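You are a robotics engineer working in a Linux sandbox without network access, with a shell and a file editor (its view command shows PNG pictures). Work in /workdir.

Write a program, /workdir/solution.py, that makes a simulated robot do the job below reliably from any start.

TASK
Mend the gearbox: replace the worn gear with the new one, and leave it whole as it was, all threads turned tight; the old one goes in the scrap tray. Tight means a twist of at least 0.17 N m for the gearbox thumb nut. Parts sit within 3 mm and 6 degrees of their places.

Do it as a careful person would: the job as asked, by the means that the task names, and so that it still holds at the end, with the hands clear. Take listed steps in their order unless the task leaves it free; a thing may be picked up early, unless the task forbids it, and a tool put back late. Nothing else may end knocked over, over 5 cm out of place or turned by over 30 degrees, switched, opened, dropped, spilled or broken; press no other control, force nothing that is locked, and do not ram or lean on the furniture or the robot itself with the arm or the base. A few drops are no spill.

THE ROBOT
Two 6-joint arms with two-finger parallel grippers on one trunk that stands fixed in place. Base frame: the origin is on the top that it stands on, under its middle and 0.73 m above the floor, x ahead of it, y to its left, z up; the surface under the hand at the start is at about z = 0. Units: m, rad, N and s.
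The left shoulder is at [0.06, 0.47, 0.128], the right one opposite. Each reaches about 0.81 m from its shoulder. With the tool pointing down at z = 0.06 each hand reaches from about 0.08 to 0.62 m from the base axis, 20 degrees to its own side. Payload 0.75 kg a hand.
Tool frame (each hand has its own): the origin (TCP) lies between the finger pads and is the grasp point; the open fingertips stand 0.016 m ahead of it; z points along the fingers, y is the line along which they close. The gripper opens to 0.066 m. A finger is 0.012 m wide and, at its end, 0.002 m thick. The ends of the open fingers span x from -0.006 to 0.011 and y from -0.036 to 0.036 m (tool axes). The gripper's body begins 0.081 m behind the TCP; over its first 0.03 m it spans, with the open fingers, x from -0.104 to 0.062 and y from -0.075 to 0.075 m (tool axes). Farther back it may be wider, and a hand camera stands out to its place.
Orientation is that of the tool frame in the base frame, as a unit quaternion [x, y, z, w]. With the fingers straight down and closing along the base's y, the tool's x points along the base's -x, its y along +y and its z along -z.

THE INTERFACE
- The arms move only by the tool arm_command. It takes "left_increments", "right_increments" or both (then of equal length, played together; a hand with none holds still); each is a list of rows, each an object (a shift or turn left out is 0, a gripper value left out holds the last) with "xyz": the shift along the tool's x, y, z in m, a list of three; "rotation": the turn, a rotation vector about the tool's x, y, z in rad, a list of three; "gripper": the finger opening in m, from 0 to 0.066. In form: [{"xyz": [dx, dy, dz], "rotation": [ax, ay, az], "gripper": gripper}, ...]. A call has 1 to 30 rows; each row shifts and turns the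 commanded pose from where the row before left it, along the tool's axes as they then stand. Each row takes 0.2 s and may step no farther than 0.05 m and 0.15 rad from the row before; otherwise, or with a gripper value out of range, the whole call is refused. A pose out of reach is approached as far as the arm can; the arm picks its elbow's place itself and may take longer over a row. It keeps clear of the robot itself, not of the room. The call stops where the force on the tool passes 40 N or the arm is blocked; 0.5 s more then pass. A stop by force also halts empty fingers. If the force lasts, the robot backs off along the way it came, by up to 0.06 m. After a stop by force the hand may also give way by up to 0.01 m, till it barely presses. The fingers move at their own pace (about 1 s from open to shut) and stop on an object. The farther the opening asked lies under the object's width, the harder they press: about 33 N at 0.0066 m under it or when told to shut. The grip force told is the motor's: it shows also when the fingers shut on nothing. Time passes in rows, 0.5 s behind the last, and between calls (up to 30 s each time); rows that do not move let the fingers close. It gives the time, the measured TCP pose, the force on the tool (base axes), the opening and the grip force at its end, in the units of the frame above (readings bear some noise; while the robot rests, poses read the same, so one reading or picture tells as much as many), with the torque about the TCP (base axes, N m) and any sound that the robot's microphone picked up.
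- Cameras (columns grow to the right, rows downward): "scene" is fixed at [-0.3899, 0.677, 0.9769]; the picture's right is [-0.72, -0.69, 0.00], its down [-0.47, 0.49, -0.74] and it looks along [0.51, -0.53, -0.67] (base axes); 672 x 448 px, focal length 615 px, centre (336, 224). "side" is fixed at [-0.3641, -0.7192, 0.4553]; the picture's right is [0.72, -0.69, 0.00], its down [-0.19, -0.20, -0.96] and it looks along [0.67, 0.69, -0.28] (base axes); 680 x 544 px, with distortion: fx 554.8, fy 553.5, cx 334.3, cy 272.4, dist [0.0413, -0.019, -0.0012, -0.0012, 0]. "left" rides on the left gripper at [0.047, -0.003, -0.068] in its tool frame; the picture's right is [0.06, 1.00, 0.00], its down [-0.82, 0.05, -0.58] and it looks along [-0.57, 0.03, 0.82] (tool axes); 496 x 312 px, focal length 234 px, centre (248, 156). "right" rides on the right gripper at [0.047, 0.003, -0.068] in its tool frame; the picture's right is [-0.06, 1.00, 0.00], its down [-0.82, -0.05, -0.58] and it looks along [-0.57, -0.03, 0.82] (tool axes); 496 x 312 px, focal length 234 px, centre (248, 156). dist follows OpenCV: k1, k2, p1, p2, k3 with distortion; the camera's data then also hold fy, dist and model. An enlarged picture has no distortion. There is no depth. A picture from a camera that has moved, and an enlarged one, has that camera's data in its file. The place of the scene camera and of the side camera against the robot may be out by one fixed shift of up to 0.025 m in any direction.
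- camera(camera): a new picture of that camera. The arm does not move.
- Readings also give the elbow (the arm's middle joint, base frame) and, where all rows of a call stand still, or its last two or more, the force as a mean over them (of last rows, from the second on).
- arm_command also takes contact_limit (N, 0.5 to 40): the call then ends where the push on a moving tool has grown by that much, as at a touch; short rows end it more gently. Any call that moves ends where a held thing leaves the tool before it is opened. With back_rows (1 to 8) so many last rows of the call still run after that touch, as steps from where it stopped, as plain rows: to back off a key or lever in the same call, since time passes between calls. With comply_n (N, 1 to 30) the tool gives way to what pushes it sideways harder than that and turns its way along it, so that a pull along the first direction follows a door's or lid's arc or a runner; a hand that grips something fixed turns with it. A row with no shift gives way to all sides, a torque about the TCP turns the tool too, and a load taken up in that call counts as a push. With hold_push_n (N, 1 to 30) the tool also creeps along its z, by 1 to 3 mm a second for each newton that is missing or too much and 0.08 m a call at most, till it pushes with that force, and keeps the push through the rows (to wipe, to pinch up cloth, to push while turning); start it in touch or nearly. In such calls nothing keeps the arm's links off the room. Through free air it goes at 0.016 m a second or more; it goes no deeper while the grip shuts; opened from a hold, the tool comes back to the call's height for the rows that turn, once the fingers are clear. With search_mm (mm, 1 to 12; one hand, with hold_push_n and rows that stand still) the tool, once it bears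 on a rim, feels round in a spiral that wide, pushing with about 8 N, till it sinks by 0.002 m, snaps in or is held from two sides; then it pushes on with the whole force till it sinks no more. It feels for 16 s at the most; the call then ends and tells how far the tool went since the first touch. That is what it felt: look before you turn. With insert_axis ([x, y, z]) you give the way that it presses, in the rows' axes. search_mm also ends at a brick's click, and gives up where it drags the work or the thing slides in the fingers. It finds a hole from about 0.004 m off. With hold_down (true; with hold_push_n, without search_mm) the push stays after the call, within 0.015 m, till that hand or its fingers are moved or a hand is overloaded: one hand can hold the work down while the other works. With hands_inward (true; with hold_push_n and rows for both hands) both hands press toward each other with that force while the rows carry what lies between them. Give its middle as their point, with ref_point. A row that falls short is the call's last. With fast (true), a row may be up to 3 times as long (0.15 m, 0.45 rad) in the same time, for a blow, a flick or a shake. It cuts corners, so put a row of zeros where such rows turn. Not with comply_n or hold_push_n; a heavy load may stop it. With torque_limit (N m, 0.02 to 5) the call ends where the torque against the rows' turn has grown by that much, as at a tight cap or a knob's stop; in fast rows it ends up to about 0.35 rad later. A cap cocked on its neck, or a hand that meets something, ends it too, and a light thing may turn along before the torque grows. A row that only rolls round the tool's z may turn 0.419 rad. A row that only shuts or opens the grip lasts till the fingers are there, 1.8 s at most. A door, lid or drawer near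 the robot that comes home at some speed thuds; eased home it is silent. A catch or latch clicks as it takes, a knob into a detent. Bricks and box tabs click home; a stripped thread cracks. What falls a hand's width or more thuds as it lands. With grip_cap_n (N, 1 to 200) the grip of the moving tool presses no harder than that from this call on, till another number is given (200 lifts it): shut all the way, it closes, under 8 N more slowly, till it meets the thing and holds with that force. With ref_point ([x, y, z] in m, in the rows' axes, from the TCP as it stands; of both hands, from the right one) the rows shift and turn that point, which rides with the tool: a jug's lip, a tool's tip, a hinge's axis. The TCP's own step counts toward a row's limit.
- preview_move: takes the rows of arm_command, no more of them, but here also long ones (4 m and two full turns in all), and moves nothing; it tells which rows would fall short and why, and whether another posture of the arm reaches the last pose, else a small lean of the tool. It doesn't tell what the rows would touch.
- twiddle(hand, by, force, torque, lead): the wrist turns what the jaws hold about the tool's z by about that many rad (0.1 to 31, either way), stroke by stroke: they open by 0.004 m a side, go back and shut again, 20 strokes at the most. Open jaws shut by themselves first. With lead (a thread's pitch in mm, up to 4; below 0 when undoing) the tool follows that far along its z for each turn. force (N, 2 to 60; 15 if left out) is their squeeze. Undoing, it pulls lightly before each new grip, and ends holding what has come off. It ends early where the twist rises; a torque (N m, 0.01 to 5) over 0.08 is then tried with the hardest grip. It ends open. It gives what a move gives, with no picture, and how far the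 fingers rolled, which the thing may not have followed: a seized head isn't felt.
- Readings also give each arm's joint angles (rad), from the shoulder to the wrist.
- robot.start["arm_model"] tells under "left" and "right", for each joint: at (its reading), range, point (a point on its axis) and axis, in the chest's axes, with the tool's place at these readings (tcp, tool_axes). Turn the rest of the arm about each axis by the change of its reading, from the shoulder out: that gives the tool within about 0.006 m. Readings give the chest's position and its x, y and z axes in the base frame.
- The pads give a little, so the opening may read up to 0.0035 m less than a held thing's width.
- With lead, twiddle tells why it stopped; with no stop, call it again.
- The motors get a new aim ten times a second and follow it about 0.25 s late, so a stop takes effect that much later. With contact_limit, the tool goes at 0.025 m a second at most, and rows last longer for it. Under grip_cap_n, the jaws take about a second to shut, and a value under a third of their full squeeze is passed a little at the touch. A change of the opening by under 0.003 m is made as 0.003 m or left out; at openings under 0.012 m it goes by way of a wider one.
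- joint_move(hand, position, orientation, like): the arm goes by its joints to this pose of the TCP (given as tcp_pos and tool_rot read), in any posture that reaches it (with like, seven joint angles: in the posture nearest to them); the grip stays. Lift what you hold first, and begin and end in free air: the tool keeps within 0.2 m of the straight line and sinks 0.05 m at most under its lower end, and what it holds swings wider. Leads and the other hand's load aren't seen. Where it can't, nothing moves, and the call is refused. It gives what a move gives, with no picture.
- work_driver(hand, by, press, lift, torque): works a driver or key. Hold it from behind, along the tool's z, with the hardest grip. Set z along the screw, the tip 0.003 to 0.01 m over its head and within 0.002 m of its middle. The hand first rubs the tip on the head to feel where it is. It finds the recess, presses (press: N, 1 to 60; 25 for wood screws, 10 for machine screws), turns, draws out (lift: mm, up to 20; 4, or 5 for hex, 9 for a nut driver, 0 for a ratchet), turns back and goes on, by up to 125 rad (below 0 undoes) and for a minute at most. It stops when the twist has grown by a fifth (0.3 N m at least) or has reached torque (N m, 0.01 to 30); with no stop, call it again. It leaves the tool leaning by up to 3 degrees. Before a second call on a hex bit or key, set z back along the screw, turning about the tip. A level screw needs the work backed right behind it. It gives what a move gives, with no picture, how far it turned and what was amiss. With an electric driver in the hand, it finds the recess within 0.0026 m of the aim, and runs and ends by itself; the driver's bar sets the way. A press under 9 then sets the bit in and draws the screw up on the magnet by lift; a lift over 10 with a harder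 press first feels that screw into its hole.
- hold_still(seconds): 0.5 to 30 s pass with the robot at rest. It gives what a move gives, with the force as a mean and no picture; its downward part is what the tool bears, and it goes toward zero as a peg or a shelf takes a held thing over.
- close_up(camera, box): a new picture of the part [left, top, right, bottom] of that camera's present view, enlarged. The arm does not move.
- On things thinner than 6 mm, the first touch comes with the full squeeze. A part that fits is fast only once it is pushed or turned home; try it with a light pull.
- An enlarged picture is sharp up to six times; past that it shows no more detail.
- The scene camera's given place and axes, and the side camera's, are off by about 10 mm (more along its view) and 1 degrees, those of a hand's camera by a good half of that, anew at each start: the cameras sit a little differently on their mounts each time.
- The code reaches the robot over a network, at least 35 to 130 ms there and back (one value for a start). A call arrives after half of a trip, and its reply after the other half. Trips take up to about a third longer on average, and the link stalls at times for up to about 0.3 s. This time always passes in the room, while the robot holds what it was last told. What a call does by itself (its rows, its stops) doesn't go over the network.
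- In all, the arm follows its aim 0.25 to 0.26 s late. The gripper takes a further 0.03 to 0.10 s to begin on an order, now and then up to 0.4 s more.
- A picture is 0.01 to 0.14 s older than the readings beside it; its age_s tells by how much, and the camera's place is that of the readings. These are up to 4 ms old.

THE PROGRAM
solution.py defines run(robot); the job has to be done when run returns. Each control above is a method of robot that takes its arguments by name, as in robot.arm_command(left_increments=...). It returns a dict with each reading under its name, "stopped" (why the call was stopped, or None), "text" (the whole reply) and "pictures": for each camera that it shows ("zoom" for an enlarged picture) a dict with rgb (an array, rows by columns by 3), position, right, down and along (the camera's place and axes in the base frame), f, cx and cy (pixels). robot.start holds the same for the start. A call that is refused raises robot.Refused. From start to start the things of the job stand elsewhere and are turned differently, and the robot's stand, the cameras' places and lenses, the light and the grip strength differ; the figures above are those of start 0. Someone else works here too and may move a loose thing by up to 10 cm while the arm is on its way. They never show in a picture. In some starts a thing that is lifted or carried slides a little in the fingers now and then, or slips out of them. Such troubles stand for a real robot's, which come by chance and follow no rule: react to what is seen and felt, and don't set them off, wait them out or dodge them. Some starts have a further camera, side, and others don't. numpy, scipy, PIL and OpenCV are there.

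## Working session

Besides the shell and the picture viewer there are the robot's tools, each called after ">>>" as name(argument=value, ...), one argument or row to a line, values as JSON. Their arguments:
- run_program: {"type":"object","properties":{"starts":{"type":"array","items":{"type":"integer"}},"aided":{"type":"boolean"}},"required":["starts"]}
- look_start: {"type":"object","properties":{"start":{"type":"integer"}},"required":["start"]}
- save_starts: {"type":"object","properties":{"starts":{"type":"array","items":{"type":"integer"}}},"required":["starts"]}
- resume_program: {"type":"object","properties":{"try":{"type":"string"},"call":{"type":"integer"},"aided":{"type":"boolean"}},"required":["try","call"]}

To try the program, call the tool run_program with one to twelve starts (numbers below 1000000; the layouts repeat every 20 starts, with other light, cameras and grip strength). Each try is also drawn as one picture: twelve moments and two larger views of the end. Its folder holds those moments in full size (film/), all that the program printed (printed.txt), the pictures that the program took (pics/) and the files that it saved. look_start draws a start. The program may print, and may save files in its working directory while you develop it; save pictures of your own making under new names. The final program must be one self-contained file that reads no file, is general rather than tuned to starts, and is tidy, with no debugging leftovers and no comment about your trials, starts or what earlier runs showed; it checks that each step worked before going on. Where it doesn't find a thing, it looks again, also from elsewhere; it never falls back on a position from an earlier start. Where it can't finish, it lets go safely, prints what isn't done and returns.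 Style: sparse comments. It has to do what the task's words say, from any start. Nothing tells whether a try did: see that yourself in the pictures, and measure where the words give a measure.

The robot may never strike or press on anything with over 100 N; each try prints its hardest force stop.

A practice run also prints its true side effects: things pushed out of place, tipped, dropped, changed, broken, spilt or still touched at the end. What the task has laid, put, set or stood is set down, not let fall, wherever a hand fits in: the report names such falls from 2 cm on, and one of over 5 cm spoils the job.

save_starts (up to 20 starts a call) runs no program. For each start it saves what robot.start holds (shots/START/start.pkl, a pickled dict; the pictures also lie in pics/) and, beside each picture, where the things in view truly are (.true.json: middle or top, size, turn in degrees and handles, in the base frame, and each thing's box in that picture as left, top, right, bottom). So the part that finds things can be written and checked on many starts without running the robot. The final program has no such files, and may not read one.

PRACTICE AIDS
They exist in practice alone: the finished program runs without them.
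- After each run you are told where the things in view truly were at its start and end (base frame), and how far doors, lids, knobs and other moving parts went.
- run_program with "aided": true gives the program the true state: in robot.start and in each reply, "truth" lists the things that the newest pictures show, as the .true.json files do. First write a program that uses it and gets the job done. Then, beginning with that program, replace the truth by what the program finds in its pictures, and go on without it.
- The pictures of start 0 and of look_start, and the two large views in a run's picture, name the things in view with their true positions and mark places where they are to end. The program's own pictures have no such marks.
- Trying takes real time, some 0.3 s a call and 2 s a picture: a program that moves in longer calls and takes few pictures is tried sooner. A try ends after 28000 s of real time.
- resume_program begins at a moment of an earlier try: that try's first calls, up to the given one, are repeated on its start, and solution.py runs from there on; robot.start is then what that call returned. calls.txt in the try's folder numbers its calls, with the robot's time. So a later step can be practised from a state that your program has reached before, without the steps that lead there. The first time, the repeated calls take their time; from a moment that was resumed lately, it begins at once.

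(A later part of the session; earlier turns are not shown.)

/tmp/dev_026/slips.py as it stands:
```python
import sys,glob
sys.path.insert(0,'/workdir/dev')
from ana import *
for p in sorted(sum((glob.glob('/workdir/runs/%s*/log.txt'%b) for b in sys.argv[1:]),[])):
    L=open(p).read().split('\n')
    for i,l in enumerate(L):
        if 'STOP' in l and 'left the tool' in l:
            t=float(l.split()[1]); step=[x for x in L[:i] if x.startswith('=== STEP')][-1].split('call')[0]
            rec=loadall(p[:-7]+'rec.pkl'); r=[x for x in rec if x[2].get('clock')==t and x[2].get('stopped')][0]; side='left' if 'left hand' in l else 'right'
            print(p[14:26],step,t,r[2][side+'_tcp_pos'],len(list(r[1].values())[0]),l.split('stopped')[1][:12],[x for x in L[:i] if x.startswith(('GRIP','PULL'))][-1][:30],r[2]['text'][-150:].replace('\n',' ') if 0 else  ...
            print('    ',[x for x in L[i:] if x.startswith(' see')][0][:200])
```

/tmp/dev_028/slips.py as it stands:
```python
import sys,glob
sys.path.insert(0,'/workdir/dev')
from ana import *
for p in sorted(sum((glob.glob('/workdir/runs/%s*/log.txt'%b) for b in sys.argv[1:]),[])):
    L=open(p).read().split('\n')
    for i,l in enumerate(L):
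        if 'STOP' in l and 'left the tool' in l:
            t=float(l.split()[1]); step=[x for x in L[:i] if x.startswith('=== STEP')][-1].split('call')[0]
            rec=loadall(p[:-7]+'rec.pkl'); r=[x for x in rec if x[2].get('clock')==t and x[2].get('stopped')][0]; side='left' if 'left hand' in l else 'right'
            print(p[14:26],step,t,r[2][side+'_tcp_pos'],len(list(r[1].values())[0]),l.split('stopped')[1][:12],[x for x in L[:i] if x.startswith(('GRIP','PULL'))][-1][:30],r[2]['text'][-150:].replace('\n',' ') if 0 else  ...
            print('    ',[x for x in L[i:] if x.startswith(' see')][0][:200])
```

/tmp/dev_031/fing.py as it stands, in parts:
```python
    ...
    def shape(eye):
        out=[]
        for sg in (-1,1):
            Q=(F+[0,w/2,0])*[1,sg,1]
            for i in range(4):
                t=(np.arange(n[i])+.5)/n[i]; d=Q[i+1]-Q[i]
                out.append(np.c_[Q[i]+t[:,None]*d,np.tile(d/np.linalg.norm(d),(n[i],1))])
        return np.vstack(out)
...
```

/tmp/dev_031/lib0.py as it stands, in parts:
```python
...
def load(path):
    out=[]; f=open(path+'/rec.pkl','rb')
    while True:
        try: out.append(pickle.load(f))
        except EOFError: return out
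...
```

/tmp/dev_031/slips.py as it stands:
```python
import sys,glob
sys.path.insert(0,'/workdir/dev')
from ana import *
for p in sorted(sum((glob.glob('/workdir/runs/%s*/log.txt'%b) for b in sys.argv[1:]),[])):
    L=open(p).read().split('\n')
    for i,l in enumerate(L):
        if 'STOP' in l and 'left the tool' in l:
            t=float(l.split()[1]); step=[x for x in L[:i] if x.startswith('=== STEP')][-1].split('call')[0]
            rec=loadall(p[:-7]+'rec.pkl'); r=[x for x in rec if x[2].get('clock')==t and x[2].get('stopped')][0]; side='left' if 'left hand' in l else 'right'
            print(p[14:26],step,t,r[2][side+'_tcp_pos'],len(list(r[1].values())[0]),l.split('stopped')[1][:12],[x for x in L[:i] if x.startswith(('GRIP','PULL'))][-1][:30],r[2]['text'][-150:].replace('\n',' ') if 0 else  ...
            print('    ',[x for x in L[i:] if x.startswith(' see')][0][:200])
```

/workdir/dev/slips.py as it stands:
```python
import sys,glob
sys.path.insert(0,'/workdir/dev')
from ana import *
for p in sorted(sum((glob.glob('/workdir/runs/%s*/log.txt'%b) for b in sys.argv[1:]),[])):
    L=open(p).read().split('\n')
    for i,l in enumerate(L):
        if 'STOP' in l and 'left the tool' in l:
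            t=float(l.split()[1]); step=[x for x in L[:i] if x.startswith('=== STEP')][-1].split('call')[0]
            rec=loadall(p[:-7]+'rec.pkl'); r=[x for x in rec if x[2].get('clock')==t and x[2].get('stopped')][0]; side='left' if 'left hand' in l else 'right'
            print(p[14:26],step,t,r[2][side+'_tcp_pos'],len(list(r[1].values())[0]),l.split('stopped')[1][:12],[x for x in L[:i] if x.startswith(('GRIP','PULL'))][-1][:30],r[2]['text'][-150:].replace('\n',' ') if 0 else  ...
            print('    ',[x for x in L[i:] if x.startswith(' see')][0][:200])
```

```bash
cd /workdir; python3 dev/slips.py 024 026 031 2>&1 | cut -c1-260; grep -c "left the tool" runs/020_start*/printed.txt; for s in 188 189 193; do grep -v -E "went|settle" runs/031_start$s/log.txt | grep -B3 -A8 "left the tool;" | cut -c1-200; done
```

```text
024_start134 === STEP 4 take off the middle gear  286.0 [0.1828, -0.1192, 0.1184] 9  in row 7 (r GRIP middle gear 283.7 0.0144  
      see  155_middle r 291.1 0.69 168 col 1.00 moved [ 0.1  0.3  0.5 -0.1 -0.1  0.9] at [ 179.7 -118.    42.7] tilt 0.1 [([0.175, -0.114, 0.058], 0)]
026_start130 === STEP 3 take off the bridge  270.2 [0.375, 0.0857, 0.133] 14  in row 5 (l GRIP bridge 265.5 0.0273 [-0.4 
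      see  143_bridge l 282.4 0.37 84 col 0.88 moved [ 2.7 10.9 26.6  4.9 -0.  -1.8] at [471.  278.1 -17.4] tilt 5.0 [([0.326, 0.035, 0.077], 0)]
026_start132 === STEP 4 take off the middle gear  267.9 [0.2747, -0.0152, 0.1204] 9  in row 8 (r GRIP middle gear 265.4 0.0144  
      see  140_middle r 273.0 0.63 147 col 1.00 moved [ 1.  -0.2 -0.2 -0.1 -0.3 -1.6] at [275.4 -14.6  43.4] tilt 0.3 [([0.275, -0.016, 0.058], 0)]
031_start188 === STEP 8 fit the bridge  381.8 [0.2225, -0.0862, 0.1217] 14  in row 13 ( GRIP bridge 376.9 0.0273 [-0.3 
      see  223_bridge r 386.6 0.08 12 col 0.19 moved [ 0.5  0.4  1.   0.5 -3.1 -0.4] at [226.5 -67.8  72. ] tilt 3.1 [([0.289, -0.079, 0.031], 170)]
031_start189 === STEP 7 fit the middle gear  371.6 [0.23, -0.1569, 0.146] 14  in row 8 (r GRIP middle gear 367.7 0.0145  
      see  223_middle r 375.7 0.04 11 col 0.00 moved [-0.3 -0.2 -0.6 -0.1  0.2 -0.7] at [224.1 -63.7  43.8] tilt 0.2 [([0.13, -0.21, 0.024], 180)]
031_start193 === STEP 7 fit the middle gear  355.7 [0.1747, -0.1929, 0.1504] 14  in row 6 (r GRIP middle gear 352.0 0.0146  
      see  207_middle r 360.3 0.03 6 col 0.00 moved [-0.1 -0.4 -1.  -0.3  0.6  2.6] at [172.7 -63.6  44.2] tilt 0.6 [([0.178, -0.221, 0.024], 0)]
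runs/020_start103/printed.txt:0
runs/020_start105/printed.txt:0
runs/020_start106/printed.txt:0
runs/020_start108/printed.txt:0
runs/020_start110/printed.txt:1
runs/020_start111/printed.txt:4
runs/020_start112/printed.txt:0
runs/020_start115/printed.txt:0
runs/020_start116/printed.txt:0
runs/020_start117/printed.txt:0
runs/020_start119/printed.txt:0
runs/020_start124/printed.txt:0
 see  212_bridge r 371.5 0.56 90 col 0.75 moved [-0.1  0.5 -0.4  0.  -0.4 -0.1] at [366.6 -67.6   9.2] tilt 0.4 [([0.365, -0.065, 0.013], 0)]
 see  214_bridge r 374.1 0.58 93 col 0.75 moved [ 0.5 -0.1  0.  -0.  -0.3  0.2] at [366.7 -68.2   9.1] tilt 0.3 [([0.365, -0.065, 0.013], 0)]
GRIP bridge 376.9 0.0273 [-0.3  0.5 -0.7  0.3  2.4 -3.8]
    STOP 381.8 stopped in row 13 (right hand): the held thing left the tool; the commanded pose is now the measured one
TROUBLE 381.8 stopped in row 13 (right hand): the held thing left the tool
 look 223 r 386.6 0.55 190 surprise [-0.2 -0.  -0.7  0.2  0.3 -0.2] at [  0.3 -18.5 135. ] G [226.8 -67.3  -0.8] m [ 0.7 -0.  -0.1  0.1]
 see  223_bridge r 386.6 0.08 12 col 0.19 moved [ 0.5  0.4  1.   0.5 -3.1 -0.4] at [226.5 -67.8  72. ] tilt 3.1 [([0.289, -0.079, 0.031], 170)]
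 see  223_bridge r 386.6 0.12 19 col 0.27 moved [-0.2  1.3 -1.1  1.5 -0.7 -0.8] at [225.6 -67.1  79.1] tilt 1.7 [([0.289, -0.079, 0.031], 170)]
 see  223_bridge r 386.6 0.07 11 col 0.25 moved [ 0.5 -0.7  1.4 -1.  -0.2 -0.3] at [227.6 -67.9  81.6] tilt 1.0 [([0.289, -0.079, 0.031], 170)]
 see  223_bridge r 386.6 0.09 15 col 0.25 moved [ 0.4 -0.3 -2.1 -0.   2.5 -1.2] at [227.2 -67.7  90.1] tilt 2.5 [([0.289, -0.079, 0.031], 170)]
candidates bridge [([0.305, -0.076, 0.009], 1.14), ([0.27, -0.027, 0.056], 1.14), ([0.25, -0.006, 0.083], 1.1)]
 look 226 r 393.4 0.61 197 surprise [ 0.8 -0.1  1.6 -0.4  0.3  0. ] at [  20.9 -103.7  181.8] G [226.9 -67.3  -0.7] m [ 0.7 -0.  -0.1  0.1]
 see  212_middle r 362.7 0.62 164 col 1.00 moved [ 0.4 -0.  -0.3 -0.6  0.1  0.1] at [ 226.8 -224.3   10.2] tilt 0.6 [([0.226, -0.223, 0.024], 0)]
 see  214_middle r 365.1 0.59 123 col 0.80 moved [-0.1  0.5  0.1 -0.6  0.  -0.4] at [ 226.6 -224.1   10.1] tilt 0.6 [([0.226, -0.223, 0.024], 0)]
GRIP middle gear 367.7 0.0145 [-0.   0.2 -0.5  2.3 -3.6  7.5]
    STOP 371.6 stopped in row 8 (right hand): the held thing left the tool; the commanded pose is now the measured one
TROUBLE 371.6 stopped in row 8 (right hand): the held thing left the tool
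 look 222 r 375.7 0.58 204 surprise [-0.7  0.6 -0.3 -0.3  0.1  0.6] at [  1.5  -1.2 144.6] G [223.6 -64.    0.5] m [0.9 0.1 0.2 0.2]
 see  223_middle r 375.7 0.04 11 col 0.00 moved [-0.3 -0.2 -0.6 -0.1  0.2 -0.7] at [224.1 -63.7  43.8] tilt 0.2 [([0.13, -0.21, 0.024], 180)]
 see  224_middle r 375.7 0.04 11 col 0.00 moved [ 0.5  0.2  2.9  0.5 -2.3  0.5] at [223.7 -64.6  45.3] tilt 2.4 [([0.13, -0.21, 0.024], 180)]
 see  225_middle r 375.7 0.07 18 col 0.00 moved [-0.7  0.5 -3.   0.9  1.8 -3. ] at [223.4 -63.3  56.2] tilt 1.9 [([0.13, -0.21, 0.024], 180)]
 see  226_middle r 375.7 0.05 13 col 0.00 moved [-0.4  0.3  0.6  1.3  0.4  0.4] at [223.6 -63.6  57.6] tilt 1.3 [([0.13, -0.21, 0.024], 180)]
 see  227_middle r 375.7 0.05 12 col 0.00 moved [ 0.6 -0.4 -2.1  0.9 -0.5  1.5] at [224.3 -64.6  65.3] tilt 1.0 [([0.13, -0.21, 0.024], 180)]
 see  228_middle r 375.7 0.06 14 col 0.00 moved [-0.4  0.4 -2.2  0.5 -0.7  2.8] at [223.5 -63.6  70.4] tilt 0.8 [([0.13, -0.21, 0.024], 180)]
 see  193_middle r 343.1 0.50 130 col 1.00 moved [-0.3  0.2  0.3 -0.1 -0.2  0.1] at [ 173.1 -223.1    8.1] tilt 0.2 [([0.176, -0.225, 0.024], 0)]
 see  195_middle r 345.7 0.44 91 col 0.85 moved [ 0.3 -0.2 -0.2  0.3 -0.3  0. ] at [ 173.3 -223.5    8.3] tilt 0.4 [([0.176, -0.225, 0.024], 0)]
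GRIP middle gear 352.0 0.0146 [-0.4 -0.8 -0.7  2.8  2.8  1.6]
    STOP 355.7 stopped in row 6 (right hand): the held thing left the tool; the commanded pose is now the measured one
TROUBLE 355.7 stopped in row 6 (right hand): the held thing left the tool
 look 206 r 360.3 0.59 204 surprise [-0.2 -0.2  0.3 -0.2 -0.  -0.3] at [  0.2  -1.7 143.5] G [172.2 -63.8   0.2] m [0.9 0.2 0.  0. ]
 see  207_middle r 360.3 0.03 6 col 0.00 moved [-0.1 -0.4 -1.  -0.3  0.6  2.6] at [172.7 -63.6  44.2] tilt 0.6 [([0.178, -0.221, 0.024], 0)]
 see  208_middle r 360.3 0.03 7 col 0.00 moved [ 0.1 -0.2 -0.4  1.5  1.1 -0.4] at [172.6 -63.8  48.6] tilt 1.8 [([0.178, -0.221, 0.024], 0)]
 see  209_middle r 360.3 0.04 10 col 0.00 moved [-0.4 -0.2 -0.2 -0.3 -1.1  2. ] at [172.5 -63.3  53.4] tilt 1.1 [([0.178, -0.221, 0.024], 0)]
 see  210_middle r 360.3 0.04 9 col 0.00 moved [-0.4 -0.7 -0.2  0.6  0.7  1.8] at [173.  -63.3  58.4] tilt 0.9 [([0.178, -0.221, 0.024], 0)]
 see  211_middle r 360.3 0.04 9 col 0.00 moved [-0.4  0.1 -0.3 -0.   1.  -2.6] at [172.3 -63.3  63.5] tilt 1.0 [([0.178, -0.221, 0.024], 0)]
 see  212_middle r 360.3 0.04 9 col 0.00 moved [-0.1 -0.5 -0.2 -0.5  0.3  0.7] at [172.9 -63.6  68.4] tilt 0.6 [([0.178, -0.221, 0.024], 0)]
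```

```bash
cd /workdir; cat dev/devlog.py; grep -v -E "went|settle" runs/031_start189/log.txt | grep -A45 "left the tool;" | cut -c1-200 | tail -36
```

```text
"""Dev only: log, overlays, checkpoints."""
import numpy as np, os, pickle, time, cv2
np.set_printoptions(precision=4,suppress=True,linewidth=200)
FILE='log.txt'; COUNT=[0]; U=np.array([1e-3]*3+[np.pi/180]*3); T0=time.time()
def note(*a):
    open(FILE,'a').write(' '.join(str(x) for x in a)+'\n')
def truth_of(job,name):
    return [(o['centre'],o.get('tilt')) for o in getattr(job.robot,'truth',[]) if o['name'].endswith(name) and 'centre' in o]
def show(job,kind,view,fit,prior,part=None,colour=None):
    from vis import visible,gap,apply,inv
    from arm import miss
    arm=job.arm; COUNT[0]+=1
    shape=job.gearbox() if part is None else part.exact
    im=cv2.resize(view.rgb[:,:,::-1],None,fx=1.5,fy=1.5,interpolation=cv2.INTER_CUBIC); im=(255*(im/255.)**.7).astype(np.uint8)
    for X,c in((prior,(255,0,255)),(fit.X,(0,255,0))):
        E=visible(view,X,shape,arm.cover())
        for u in (view.project(apply(X,E[:,:3]))+.5)*1.5-.5: cv2.circle(im,tuple(np.round(u*8).astype(int)),7 if X is fit.X else 4,c,-1,cv2.LINE_AA,3)
    name='%03d_%s'%(job.robot.n,kind if part is None else part.name.split()[0])
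    cv2.putText(im,name+' %.2f'%fit.share,(4,im.shape[0]-8),0,.6,(0,255,255),2)
    os.makedirs('seen',exist_ok=True); cv2.imwrite('seen/%s.jpg'%name,im)
    pickle.dump(dict(n=job.robot.n,kind=kind,part=part and part.name,prior=prior,X=fit.X,eye=arm.eye(),mount=arm.mount,fingers=arm.fingers,width=arm.width,held=job.held is part,case=job.survey.case,side=arm.side),open('seen/all.pkl','ab'))
    if part is None:
        s=miss(arm.here(),job.survey.case@inv(fit.X)@arm.mount)
        note(' look',name[:3],arm.side[0],arm.clock,'%.2f'%fit.share,int(fit.hits),'surprise',np.round(s/U,1),'at',np.round((inv(job.survey.case)@arm.here())[:3,3]*1e3,1),'G',np.round(miss(np.eye(4),job.survey.case)[[0,1,5]]/U[[0,1,5]],1),'m',np.round(gap(arm.fingers,arm.mount)/U,1)[[0,1,3,4]])
    else:
        T=arm.eye()@fit.X
        note(' see ',name,arm.side[0],arm.clock,'%.2f'%fit.share,int(fit.hits),'col %.2f'%colour,'moved',np.round(miss(arm.here()@arm.mount.T@np.eye(4) if 0 else inv(arm.mount)@prior,inv(arm.mount)@fit.X)/U,1),'at',np.round(T[:3,3]*1e3,1),'tilt %.1f'%np.degrees(np.arccos(np.clip(T[2,2],-1,1))),truth_of(job,part.name))
class Rec:
    def __init__(s,robot,base=0):
        s._r=robot; s.start=robot.start; s.Refused=robot.Refused; s.n=base; s._f=open('rec.pkl','wb'); pickle.dump(('start',{},robot.start,None),s._f); s.tag=None; s.truth=robot.start.get('truth') or []
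    def __getattr__(s,n):
        if n.startswith('__'): raise AttributeError(n)
        f=getattr(s._r,n)
        def g(**k):
            r=f(**k); s.n+=1; pickle.dump((n,k,r,s.n),s._f); s._f.flush()
            if r.get('truth'): s.truth=r['truth']
            return r
        return g
def checkpoint(job,index,name=''):
    r=job.robot; job.robot=None
    for a in job.arms: a.robot=None
    pickle.dump((job,r.n),open('cp_%s.pkl'%index,'wb'))
    job.robot=r
    for a in job.arms: a.robot=r
    note('=== STEP',index,name,'call',r.n,'clock',max(a.clock for a in job.arms),'real %.0f'%(time.time()-T0))
def restore(robot,path):
    job,n=pickle.load(open(path,'rb'))
    job.robot=Rec(robot,n)
    for a in job.arms: a.robot=job.robot
    return job
 see  230_middle r 375.7 0.07 16 col 0.00 moved [ 0.5  0.7 -0.7  0.2 -0.8  0.9] at [223.2 -64.6  79. ] tilt 0.8 [([0.13, -0.21, 0.024], 180)]
candidates middle gear [([0.132, -0.225, 0.009], 1.77), ([0.22, 0.096, 0.009], 0.68), ([0.115, -0.207, 0.009], 0.53)]
 look 233 r 385.5 0.50 292 surprise [-4.   2.3 -1.7  0.2 -0.2  0.2] at [ -56.3 -195.6  179.6] G [223.9 -64.1   0.3] m [0.9 0.1 0.2 0.2]
candidates middle gear [([0.132, -0.21, 0.009], 1.81), ([0.204, 0.001, 0.043], 0.44), ([0.274, -0.056, 0.043], 0.42)]
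 see  234_middle r 385.5 0.51 138 col 1.00 moved [-0.4  0.2 -0.4 -0.2  0.1 -3.4] at [ 131.6 -209.8    9.4] tilt 0.2 [([0.13, -0.21, 0.024], 180)]
 see  236_middle r 390.2 0.57 147 col 1.00 moved [-1.4  0.7  0.4 -0.2 -0.6 -0.8] at [ 131.  -208.4    9. ] tilt 0.6 [([0.13, -0.21, 0.024], 180)]
 see  238_middle r 392.4 0.50 105 col 0.85 moved [-0.1  0.6 -0.  -0.3 -0.7 -0.3] at [ 130.5 -208.6    9. ] tilt 0.7 [([0.13, -0.21, 0.024], 180)]
GRIP middle gear 397.4 0.0174 [-0.9 -0.3 -1.1 -1.5 -7.9  5.7]
 look 245 r 402.3 0.64 110 surprise [ 1.4 -1.1  0.7 -0.4 -0.2 -0.1] at [ -1.    1.9 133.8] G [224.6 -63.9   0.8] m [0.9 0.  0.2 0.2]
 see  246_middle r 402.3 0.41 71 col 0.69 moved [-0.5  0.2 -0.  -0.4 -0.7 -0.1] at [224.7 -63.7  98.2] tilt 0.7 [([0.225, -0.065, 0.113], 179)]
HOLD middle gear [0.7 0.2 1.1] 0.4
 look 248 r 404.8 0.63 121 surprise [ 0.1 -0.4  0.2  0.2 -0.  -0.3] at [ -0.2   0.5 117.7] G [224.8 -63.8   1. ] m [ 0.9 -0.   0.2  0.2]
 see  249_middle r 404.8 0.43 74 col 0.69 moved [ 0.1  0.1 -0.1 -0.2  0.1 -0.1] at [224.4 -64.6  82. ] tilt 0.4 [([0.225, -0.066, 0.096], 179)]
ENTER middle gear 26.8 [-0.4 -0.8 -1.8]
 look 254 r 412.6 0.55 148 surprise [ 0.   0.   0.1  0.2 -0.1 -0.2] at [-0.3  0.6 79.2] G [224.7 -63.8   1. ] m [ 0.9 -0.   0.2  0.2]
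 see  255_middle r 412.6 0.52 90 col 0.65 moved [ 0.2  0.1 -0.1 -0.3  0.2 -0.2] at [224.5 -64.   43.5] tilt 0.2 [([0.225, -0.065, 0.058], 180)]
SEAT middle gear [-0.2 -0.2  0.3] 0.2 [-1.2 -7.4 -1.7]
=== STEP 8 fit the bridge call 257 clock 416.2 real 902
 see  259_bridge r 419.3 0.73 121 col 0.88 moved [ 0.7 -1.3 -0.6 -0.1  0.2 -0.7] at [366.2 -63.    9.4] tilt 0.2 [([0.368, -0.065, 0.013], 0)]
 see  261_bridge r 421.8 0.70 116 col 0.88 moved [ 0.1  0.2 -0.2 -0.1  0.2 -0.1] at [366.1 -63.2   9.6] tilt 0.2 [([0.368, -0.065, 0.013], 0)]
GRIP bridge 424.4 0.0273 [-0.3  0.3 -0.7 -2.7  2.6 -2.7]
 look 266 r 429.1 0.82 60 surprise [-0.1  0.1 -0.2 -0.  -0.   0.1] at [ -3.  -18.2 118.7] G [224.7 -63.8   1.2] m [ 0.9 -0.   0.2  0.2]
 see  266_bridge r 429.1 0.82 123 col 0.88 moved [ 0.1 -0.1 -0.4 -0.   0.2  0.2] at [221.6 -64.6 102.8] tilt 0.9 [([0.222, -0.065, 0.106], 1)]
HOLD bridge [ 0.4 -0.1  0.2] 0.1
 look 268 r 431.1 0.81 62 surprise [ 0.1  0.7  0.   0.  -0.1 -0. ] at [  1.9 -17.3 112.5] G [224.7 -63.8   1.1] m [ 0.9 -0.   0.2  0.2]
 see  268_bridge r 431.1 0.81 122 col 0.88 moved [ 0.1  0.  -0.1 -0.   0.  -0. ] at [226.5 -63.1  97.3] tilt 0.5 [([0.227, -0.064, 0.101], 0)]
ENTER bridge 6.9 [-0.2 -1.4 -3. ]
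 look 274 r 438.9 0.80 58 surprise [-0.1  0.7  0.1 -0.2  0.1 -0.2] at [  0.9 -18.1  88.7] G [224.7 -63.8   1.1] m [ 0.9 -0.   0.2  0.2]
 see  274_bridge r 438.9 0.78 117 col 0.88 moved [ 0.   0.1 -0.2  0.  -0.3 -0.1] at [225.5 -64.3  73.6] tilt 0.2 [([0.226, -0.065, 0.077], 0)]
SEAT bridge [ 0.7 -0.4  0.6] 0.2 [0.2 2.5 8.1]
=== STEP 9 screw the thumb nut on tight call 276 clock 442.1 real 946
 see  279_thumb l 451.0 0.47 90 col 1.00 moved [ 3.4 -1.1  0.8 -0.4 -0.5 -0.4] at [333.2  78.8   8.7] tilt 0.6 [([0.335, 0.075, 0.018], 0), ([0.307, -0.204, 0.018], 0)]
 see  282_thumb l 454.2 0.41 78 col 1.00 moved [ 0.4 -0.4 -0.4 -0.2  0.4  0.3] at [332.7  79.3   9.1] tilt 0.5 [([0.335, 0.075, 0.018], 0), ([0.307, -0.204, 0.018], 0)]
GRIP thumb nut 459.5 0.0223 [ 0.3 -0.9 -0.1  1.5  3.5  0.3]
 look 289 l 464.0 0.68 237 surprise [-1.2 -2.4  0.2  0.4 -0.5  0.8] at [  1.2  88.  128. ] G [224.7 -63.9   1.2] m [ 1.1  0.2 -0.2  0. ]
 see  289_thumb l 464.0 0.63 72 col 0.98 moved [ 0.1 -0.1  0.3 -0.1 -0.4  0.1] at [224.   22.8 109.3] tilt 0.6 [([0.226, 0.021, 0.119], 1), ([0.307, -0.204, 0.018], 0)]
```

```bash
cd /workdir
python3 - <<'E'
import re,glob,collections
W=collections.defaultdict(list)
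for p in sorted(glob.glob('runs/0*/log.txt')):
    L=open(p).read().split('\n'); last={}
    for l in L:
        m=re.match(r'GRIP (.*?) [\d.]+ ([\d.]+) \[',l)
        if m: W[m[1]].append(float(m[2]))
        m=re.match(r' see  \d+_(\w+) .*tilt [\d.]+ (\[.*\])$',l)
        if m:
            try: last[m[1]]=eval(m[2])
            except: pass
    bad={k:v for k,v in last.items() if any((t or 0)>8 for c,t in v)}
    if bad: print(p[5:-8],bad)
for k,v in W.items(): print(k,sorted(collections.Counter(round(x*2000)/2 for x in v).items()))
E
cat dev/drops.py; cat runs/020_start110/printed.txt; ls runs/031_start188/seen | sed -n '/^22[0-9]\|^23[0-9]\|^24[0-9]/p' | tr '\n' ' '
```

```text
018_start62 {'new': [([0.267, -0.354, 0.015], 15)]}
027_start144 {'new': [([0.248, -0.208, 0.014], 14)], 'middle': [([0.032, 0.057, 0.025], 76)]}
027_start147 {'bridge': [([0.324, -0.11, 0.013], 180)], 'middle': [([0.057, -0.055, 0.024], 60)]}
027_start149 {'worn': [([0.221, -0.051, 0.063], 105)]}
027_start150 {'bridge': [([0.385, 0.029, 0.031], 169)]}
027_start154 {'bridge': [([0.239, -0.105, 0.031], 170)]}
027_start155 {'thumb': [([0.436, 0.106, 0.018], 0), ([0.356, -0.097, 0.055], 86)]}
027_start156 {'new': [([0.25, -0.247, 0.016], 21)], 'worn': [([0.112, 0.022, 0.019], 180)]}
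027_start158 {'thumb': [([0.335, 0.055, 0.018], 0), ([0.074, -0.06, 0.012], 86)]}
027_start159 {'middle': [([0.301, 0.064, 0.067], 124)]}
031_start188 {'bridge': [([0.226, -0.064, 0.077], 180)]}
031_start189 {'middle': [([0.225, -0.065, 0.058], 180)]}
new gear [(17.0, 17), (17.5, 104), (18.0, 2)]
bridge [(27.0, 96), (27.5, 86)]
middle gear [(14.5, 179), (17.5, 1)]
worn gear [(17.5, 89), (18.0, 5)]
thumb nut [(22.0, 8), (22.5, 92), (23.0, 95)]
"""Dev only: lets parts fall on purpose near their seats, to try the recovery."""
import sys,itertools; sys.path.insert(0,'/workdir/dev')
from job import *
from devlog import Rec
class Dropper(Job):
    def __init__(s,robot,events,stop=99):
        super().__init__(robot); s.rng=np.random.default_rng(int(robot.start['pictures']['scene']['rgb'].sum())); s.stop=stop
        s.events=set(events[s.rng.integers(len(events))]); note('EVENTS',s.events)
    def drop(s,part,key):
        key=(key,s.parts.index(part))
        if key not in s.events: return
        s.events.discard(key); arm=s.arm
        r,a,up=s.rng.uniform(.002,.035),s.rng.uniform(0,6.28),s.rng.uniform(.006,.018)
        T=raised(arm.here(),part.rise+up-s.height_of(part))
        arm.move(T,arm.within_reach(shifted(T,np.array([r*np.cos(a),r*np.sin(a),0]))))
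        at=(inv(s.survey.case)@s.where(part))[:3,3]
        arm.grip(part.width+.012); arm.play([{}]*2); arm.move(raised(arm.here(),.025)); arm.grip(0); arm.picture()
        note('DROP',part.name,arm.clock,np.round(at*1e3),'G',np.round(s.survey.case[:2,3],3),[(o['name'],o['centre'],o.get('tilt'),o.get('yaw')) for o in s.robot.truth if o['name'].endswith(part.name)])
        raise Trouble('dropped on purpose')
    def take_up(s,part):
        was=part.mounted; super().take_up(part)
        if was: s.drop(part,'off')
    def line_up(s,*a):
        at=super().line_up(*a); s.drop(s.held,'on'); return at
    def lookouts(s,hints):
        return itertools.islice(super().lookouts(hints),6)
    def steps(s):
        return list(super().steps())[:s.stop]
Trying again: stopped in row 11 (left hand): the held thing left the tool
Trying again: the thumb nut is not where it was
The gearbox is mended.
223_bridge.jpg 223_look.jpg 226_bridge.jpg 226_look.jpg 228_bridge.jpg 231_bridge.jpg 236_bridge.jpg 236_look.jpg 238_bridge.jpg 240_bridge.jpg 243_bridge.jpg 247_bridge.jpg 249_bridge.jpg 
```

```bash
cd /workdir; cat dev/ana.py; grep -h "^DROP" runs/027*/log.txt | cut -c1-200; grep -v -E "went|settle" runs/031_start188/log.txt | grep -A32 "left the tool;" | cut -c1-180 | tail -24; grep -n "left the tool" -B2 -A2 runs/020_start110/calls.txt | head
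```

```text
import sys,pickle; sys.path.insert(0,'/workdir/dev')
from job import *
def loadall(p):
    out=[]; f=open(p,'rb')
    while True:
        try: out.append(pickle.load(f))
        except EOFError: return out
def seen(run):
    rec={r[3]:r for r in loadall(f'/workdir/runs/{run}/rec.pkl')}
    S=loadall(f'/workdir/runs/{run}/seen/all.pkl')
    for s in S:
        n=s['n']
        while not (rec[n][2].get('pictures')): n-=1
        p=rec[n][2]['pictures']; s['pic']=p['zoom'] if 'zoom' in p else p[s['side']]; s['truth']=rec[n][2].get('truth'); s['run']=run
    return S,rec
def crop(s,shape=None,X=None,size=600,span=.022,mid=(0,0,.01),gamma=.5,cover=True):
    v=View(s['pic']); X=s['X'] if X is None else X
    c=apply(s['X'],mid); u=v.project(c); k=size/2/(span/c[2]*v.f)
    M=np.array([[k,0,size/2-k*u[0]],[0,k,size/2-k*u[1]]])
    im=cv2.warpAffine(v.rgb[:,:,::-1],M,(size,size),flags=cv2.INTER_CUBIC); im=(255*(im/255.)**gamma).astype(np.uint8)
    if shape:
        E=visible(v,X,shape,finger_cover(s['fingers'],s['width']) if cover else None)
        for p in v.project(apply(X,E[:,:3])): cv2.circle(im,tuple(np.round((M@np.r_[p,1])*8).astype(int)),10,(0,255,0),-1,cv2.LINE_AA,3)
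    cv2.putText(im,'%s %d'%(s['run'][:3],s['n']),(4,16),0,.5,(0,255,255),1)
    return im
def sheet(ims,cols,out='/workdir/view/m.png'):
    while len(ims)%cols: ims.append(np.zeros_like(ims[0]))
    cv2.imwrite(out,np.vstack([np.hstack(ims[i:i+cols]) for i in range(0,len(ims),cols)]))
DROP middle gear 299.2 [-3. -7. 83.] G [0.172 0.035] [('middle gear', [0.032, 0.057, 0.025], 76, 44.0)]
DROP thumb nut 168.6 [  6.  66. 105.] G [ 0.178 -0.018] [('gearbox thumb nut', [0.181, 0.052, 0.09], 0, 73.0), ('gearbox thumb nut', [0.175, -0.103, 0.089], 0, -90.0)]
DROP bridge 242.1 [  4.   7. 101.] G [ 0.179 -0.114] [('bearing bridge', [0.237, -0.119, 0.032], 169, -85.0)]
DROP middle gear 333.1 [-17.  10.  88.] G [ 0.178 -0.114] [('middle gear', [0.057, -0.055, 0.024], 60, -101.0)]
DROP thumb nut 160.7 [ 14.  89. 103.] G [ 0.229 -0.064] [('gearbox thumb nut', [0.239, 0.024, 0.09], 2, 66.0), ('gearbox thumb nut', [0.225, -0.153, 0.089], 0, -90.0)]
DROP bridge 320.0 [ -4.   8. 106.] G [ 0.227 -0.063] [('bearing bridge', [0.147, -0.059, 0.013], 0, -89.0)]
DROP worn gear 405.1 [-0. 30. 98.] G [ 0.227 -0.063] [('worn gear', [0.221, -0.051, 0.063], 105, 41.0)]
DROP bridge 259.3 [ 14.   4. 102.] G [0.322 0.034] [('bearing bridge', [0.386, 0.028, 0.031], 169, -87.0)]
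DROP thumb nut 136.2 [ 9. 72. 95.] G [ 0.18  -0.118] [('gearbox thumb nut', [0.184, -0.042, 0.09], 0, 70.0), ('gearbox thumb nut', [0.175, -0.203, 0.089], 0, -90.0)]
DROP bridge 310.7 [ 13. -10.  95.] G [ 0.18  -0.118] [('bearing bridge', [0.232, -0.127, 0.031], 170, -89.0)]
DROP thumb nut 235.6 [ 12. -83.  98.] G [ 0.326 -0.014] [('gearbox thumb nut', [0.436, 0.106, 0.018], 0, -135.0), ('gearbox thumb nut', [0.356, -0.097, 0.055], 86, 82.0)]
DROP thumb nut 130.4 [  9.  79. 100.] G [ 0.178 -0.016] [('gearbox thumb nut', [0.185, 0.065, 0.09], 5, 66.0), ('gearbox thumb nut', [0.175, -0.103, 0.089], 0, -90.0)]
DROP bridge 303.1 [-11.  10. 104.] G [ 0.177 -0.016] [('bearing bridge', [0.091, -0.002, 0.013], 0, -95.0)]
DROP worn gear 447.9 [-19.  36.  97.] G [ 0.177 -0.016] [('worn gear', [0.112, 0.022, 0.019], 180, -103.0)]
DROP bridge 252.8 [ 15. -24.  93.] G [ 0.323 -0.062] [('bearing bridge', [0.37, -0.092, 0.047], 3, -100.0)]
DROP thumb nut 238.2 [-26. -71.  94.] G [ 0.221 -0.061] [('gearbox thumb nut', [0.335, 0.055, 0.018], 0, -120.0), ('gearbox thumb nut', [0.074, -0.06, 0.012], 86, -23.0)]
DROP middle gear 279.3 [ 16. -10.  96.] G [0.275 0.038] [('middle gear', [0.301, 0.064, 0.067], 124, 58.0)]
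candidates bridge [([0.298, -0.076, 0.009], 1.28), ([0.298, -0.041, 0.009], 1.25), ([0.29, -0.111, 0.009], 1.18)]
 see  226_bridge r 393.4 0.67 160 col 1.00 moved [  7.8   3.  -17.2   1.3 -11.8  -4. ] at [291.2 -81.   26.2] tilt 11.8 [([0.289, -0.079, 0.031], 170)]
 see  228_bridge r 399.6 0.79 95 col 0.62 moved [ 0.  -0.2 -1.2 -2.7  0.1 -1.4] at [291.3 -80.8  27.4] tilt 10.5 [([0.289, -0.079, 0.031], 170)]
 see  231_bridge r 403.0 0.77 94 col 0.62 moved [ 0.3  0.5 -0.4 -2.7  0.2 -1.1] at [290.7 -80.9  27.9] tilt 9.8 [([0.289, -0.079, 0.031], 170)]
GRIP bridge 405.7 0.0273 [ 0.6 -0.5 -1.   0.1  1.3  0.9]
 look 236 r 410.2 0.85 54 surprise [-1.3 -0.4 -0.7  0.2  0.2 -0.5] at [  0.4  28.8 125.2] G [227.  -67.1  -0.7] m [ 0.7 -0.  -0.1  0.1]
 see  236_bridge r 410.2 0.70 77 col 0.62 moved [ 0.4  0.2  0.3 -0.3 -0.2  0.5] at [225.6 -67.5 107. ] tilt 0.2 [([0.224, -0.065, 0.11], 179)]
HOLD bridge [37.5  0.2 12.6] 24.3
 see  238_bridge r 414.7 0.68 74 col 0.62 moved [-0.1 -0.   0.1 -0.1  0.  -0. ] at [ 326.5 -148.7   28.4] tilt 0.6 [([0.327, -0.146, 0.033], 178)]
 see  240_bridge r 416.8 0.63 69 col 0.62 moved [-0.1  0.   0.  -0.  -0.3 -0. ] at [ 325.3 -146.8    8.1] tilt 0.5 [([0.326, -0.144, 0.013], 180)]
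LAY bridge 416.8 [ 0.326 -0.148  0.009] short -0.6 [0.7 1.7 4.4]
 see  243_bridge r 419.6 0.63 87 col 0.62 moved [ 0.1 -0.4 -0.3  0.1  0.1 -0.1] at [ 325.7 -146.8    8.4] tilt 0.4 [([0.326, -0.144, 0.013], 180)]
TROUBLE 419.6 the bridge slid in the fingers
 see  247_bridge r 426.5 0.55 88 col 0.75 moved [-0.1 -0.   0.   0.  -0.3  0.4] at [ 325.7 -146.7    8.3] tilt 0.3 [([0.326, -0.144, 0.013], 180)]
 see  249_bridge r 429.1 0.63 101 col 0.75 moved [ 0.3  0.  -0.2 -0.1 -0.3  0.2] at [ 325.6 -147.     8.5] tilt 0.3 [([0.326, -0.144, 0.013], 180)]
GRIP bridge 431.8 0.0273 [-0.2  0.2 -0.3 -1.4 -0.9 -3.2]
 look 254 r 436.4 0.83 58 surprise [ 1.6  1.1  0.5 -0.1 -0.2  0.4] at [ -0.4 -19.3 123.5] G [227.  -67.   -0.8] m [ 0.7 -0.  -0.1  0.1]
 see  254_bridge r 436.4 0.74 108 col 0.75 moved [ 0.1 -0.1 -0.4 -0.  -0.3  0.1] at [228.1 -68.  108.8] tilt 0.5 [([0.226, -0.066, 0.112], 179)]
HOLD bridge [ 0.3 -0.1 -0.1] 0.2
 look 256 r 438.5 0.82 57 surprise [-0.2  1.  -0.1 -0.2 -0.1  0.1] at [  0.4 -17.3 108.1] G [227.  -66.8  -0.9] m [ 0.7 -0.  -0.1  0.1]
 see  256_bridge r 438.5 0.79 115 col 0.75 moved [ 0.1  0.  -0.  -0.  -0.  -0. ] at [227.4 -66.4  92.8] tilt 0.0 [([0.225, -0.064, 0.096], 180)]
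ENTER bridge 9.2 [-1.1 -3.3 -3.5]
 look 263 r 447.5 0.84 60 surprise [-0.4  0.9 -0.3 -0.1 -0.3  0. ] at [  0.6 -17.1  89.1] G [227.  -66.9  -0.9] m [ 0.7 -0.  -0.1  0.1]
 see  263_bridge r 447.5 0.73 105 col 0.75 moved [ 0.2  0.  -0.1  0.1  0.2  0. ] at [227.6 -66.3  73.9] tilt 0.3 [([0.226, -0.064, 0.077], 180)]
```

```bash
cd /workdir; python3 - <<'E'
import cv2,numpy as np
a=[cv2.imread(p) for p in ['runs/031_start188/seen/226_bridge.jpg','runs/031_start188/seen/247_bridge.jpg','runs/031_start189/seen/234_middle.jpg','runs/031_start189/seen/238_middle.jpg']]
h,w=a[0].shape[:2]; a=[cv2.resize(x,(w,h)) for x in a]
cv2.imwrite('/tmp/v.png',np.vstack([np.hstack(a[:2]),np.hstack(a[2:])]))
E
```

```text
(no output)
```

View /tmp/v.png

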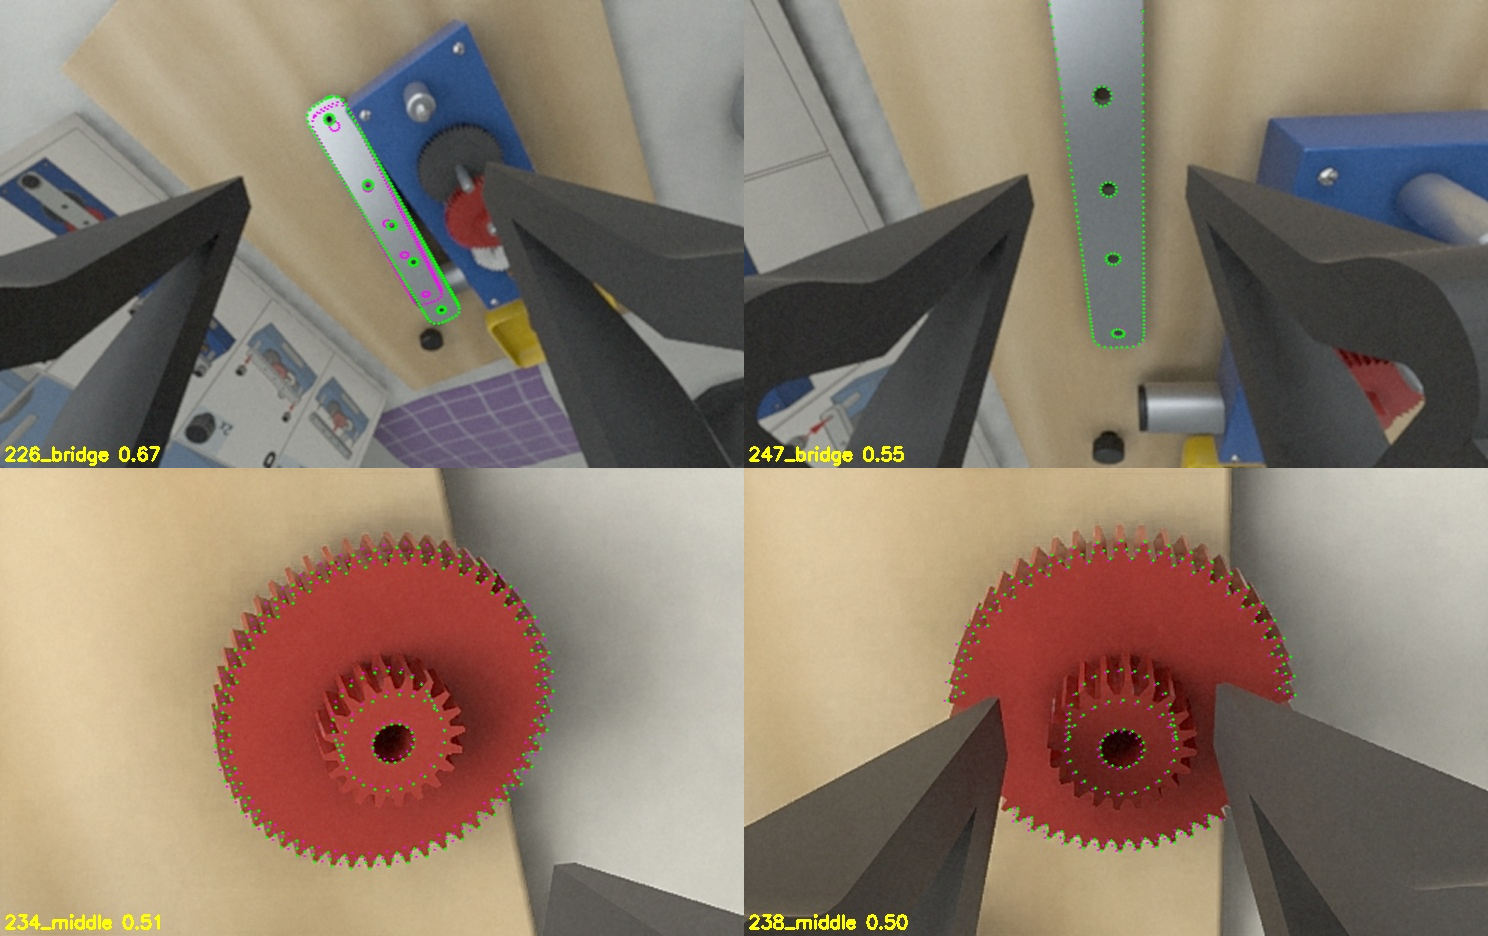

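```bash
cd /workdir; ls runs/020_start110 runs/020_start110/film; ls runs/020_start110/pics | tr '\n' ' ' | cut -c1-1500; grep -n -v "arm_command$\|camera$\|close_up$" runs/020_start110/calls.txt | head; grep -h "slid in\|not where" runs/0[23]*/log.txt runs/019*/log.txt runs/032*/printed.txt | grep -v "^ " | sed 's/TROUBLE [0-9.]* //; s/Trying again: //' | sort | uniq -c; python3 - <<'E'
import pickle,numpy as np
s=pickle.load(open('/workdir/shots/300/start.pkl','rb'))
for k in ('left','right'):
    m=s['arm_model'][k]; print(k,np.round(m['range'],2).tolist()); print(np.round(m['point'],3).tolist()); print(np.round(m['axis'],2).tolist(),m['at'],m['tcp'])
E
```

```text
runs/020_start110:
calls.txt
film
film.png
pics
printed.txt
solution.py

runs/020_start110/film:
00_0s.png
01_34s.png
02_55s.png
03_99s.png
04_130s.png
05_186s.png
06_237s.png
07_325s.png
08_404s.png
09_570s.png
10_654s.png
11_765s.png
000_left.json 000_left.png 000_right.json 000_right.png 000_scene.json 000_scene.png 000_side.json 000_side.png 001_scene.json 001_scene.png 006_left.json 006_left.png 007_left.json 007_left.png 008_scene.json 008_scene.png 012_right.json 012_right.png 014_right.json 014_right.png 017_right.json 017_right.png 021_left.json 021_left.png 022_scene.json 022_scene.png 026_right.json 026_right.png 027_zoom.json 027_zoom.png 031_left.json 031_left.png 033_left.json 033_left.png 036_left.json 036_left.png 040_left.json 040_left.png 049_left.json 049_left.png 057_left.json 057_left.png 065_left.json 065_left.png 071_left.json 071_left.png 078_left.json 078_left.png 082_left.json 082_left.png 090_left.json 090_left.png 096_left.json 096_left.png 100_zoom.json 100_zoom.png 104_right.json 104_right.png 106_right.json 106_right.png 109_right.json 109_right.png 113_right.json 113_right.png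 122_right.json 122_right.png 135_right.json 135_right.png 141_right.json 141_right.png 144_right.json 144_right.png 150_right.json 150_right.png 154_zoom.json 154_zoom.png 158_left.json 158_left.png 160_left.json 160_left.png 169_left.json 169_left.png 173_left.json 173_left.png 175_left.json 175_left.png 178_left.json 178_left.png 186_scene.json 186_scene.png 188_left.json 188_left.png 189_zoom.json 189_zoom.png 191_left.json 191_left.png 193_left.json 193_left.png 199_left.json 199_left.png 200_zoom.json 200_zoom.png 201_left.json 201_left.png 203_zoom.json 203_zoom.png 207_zoom.json 207_zoom.png 209_
      4 the bridge is not where it was
      1 the bridge slid in the fingers
      8 the gearbox is not where it was
      2 the middle gear is not where it was
      1 the middle gear slid in the fingers
      5 the new gear is not where it was
      2 the new gear slid in the fingers
      1 the scrap tray is not where it was
      6 the thumb nut is not where it was
      2 the thumb nut slid in the fingers
left [[-3.05, 3.05], [-1.82, 1.22], [0.0, 0.0], [0.03, 3.11], [-3.05, 3.05], [-1.83, 2.2], [-3.05, 3.05]]
[[0.06, 0.47, -0.048], [0.06, 0.47, 0.0], [0.06, 0.47, 0.0], [0.019, 0.493, 0.302], [0.19, 0.397, 0.341], [0.276, 0.348, 0.36], [0.275, 0.349, 0.255]]
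[[0.0, 0.0, -1.0], [0.49, 0.87, 0.0], [0.0, 0.0, 0.0], [0.49, 0.87, 0.0], [-0.86, 0.48, -0.19], [0.49, 0.87, -0.0], [0.01, -0.0, 1.0]] [0.51243, -0.34872, 0.0, 1.72631, 0.00192, 1.77168, 0.51068] [0.2746, 0.3489, 0.1602]
right [[-3.05, 3.05], [-1.82, 1.22], [0.0, 0.0], [0.03, 3.11], [-3.05, 3.05], [-1.83, 2.2], [-3.05, 3.05]]
[[0.06, -0.47, -0.048], [0.06, -0.47, 0.0], [0.06, -0.47, 0.0], [0.099, -0.47, 0.303], [0.298, -0.47, 0.286], [0.398, -0.47, 0.276], [0.397, -0.47, 0.172]]
[[0.0, 0.0, 1.0], [-0.0, 1.0, 0.0], [0.0, 0.0, 0.0], [-0.0, 1.0, 0.0], [1.0, 0.0, -0.09], [-0.0, 1.0, 0.0], [-0.01, 0.0, -1.0]] [0.00105, -0.06737, 0.0, 1.7277, 0.0014, 1.49069, 0.00209] [0.3962, -0.4694, 0.0768]
```

```bash
cd /workdir; python3 - <<'E'
import cv2,numpy as np
a=cv2.imread('start0/pics/000_side.png'); b=cv2.imread('runs/032_start401/film/05_172s.png'); c=cv2.imread('runs/032_start401/film/11_690s.png')
print(a.shape,b.shape)
g=lambda im:(255*(im/255.)**.55).astype(np.uint8)
A=cv2.resize(g(a),None,fx=1.3,fy=1.3,interpolation=cv2.INTER_CUBIC)
B=cv2.resize(g(b[40:290,300:560]),(735,707),interpolation=cv2.INTER_CUBIC)
cv2.imwrite('/tmp/v.png',np.hstack([A[:707],B]))
E
```

```text
(544, 680, 3) (400, 640, 3)
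```

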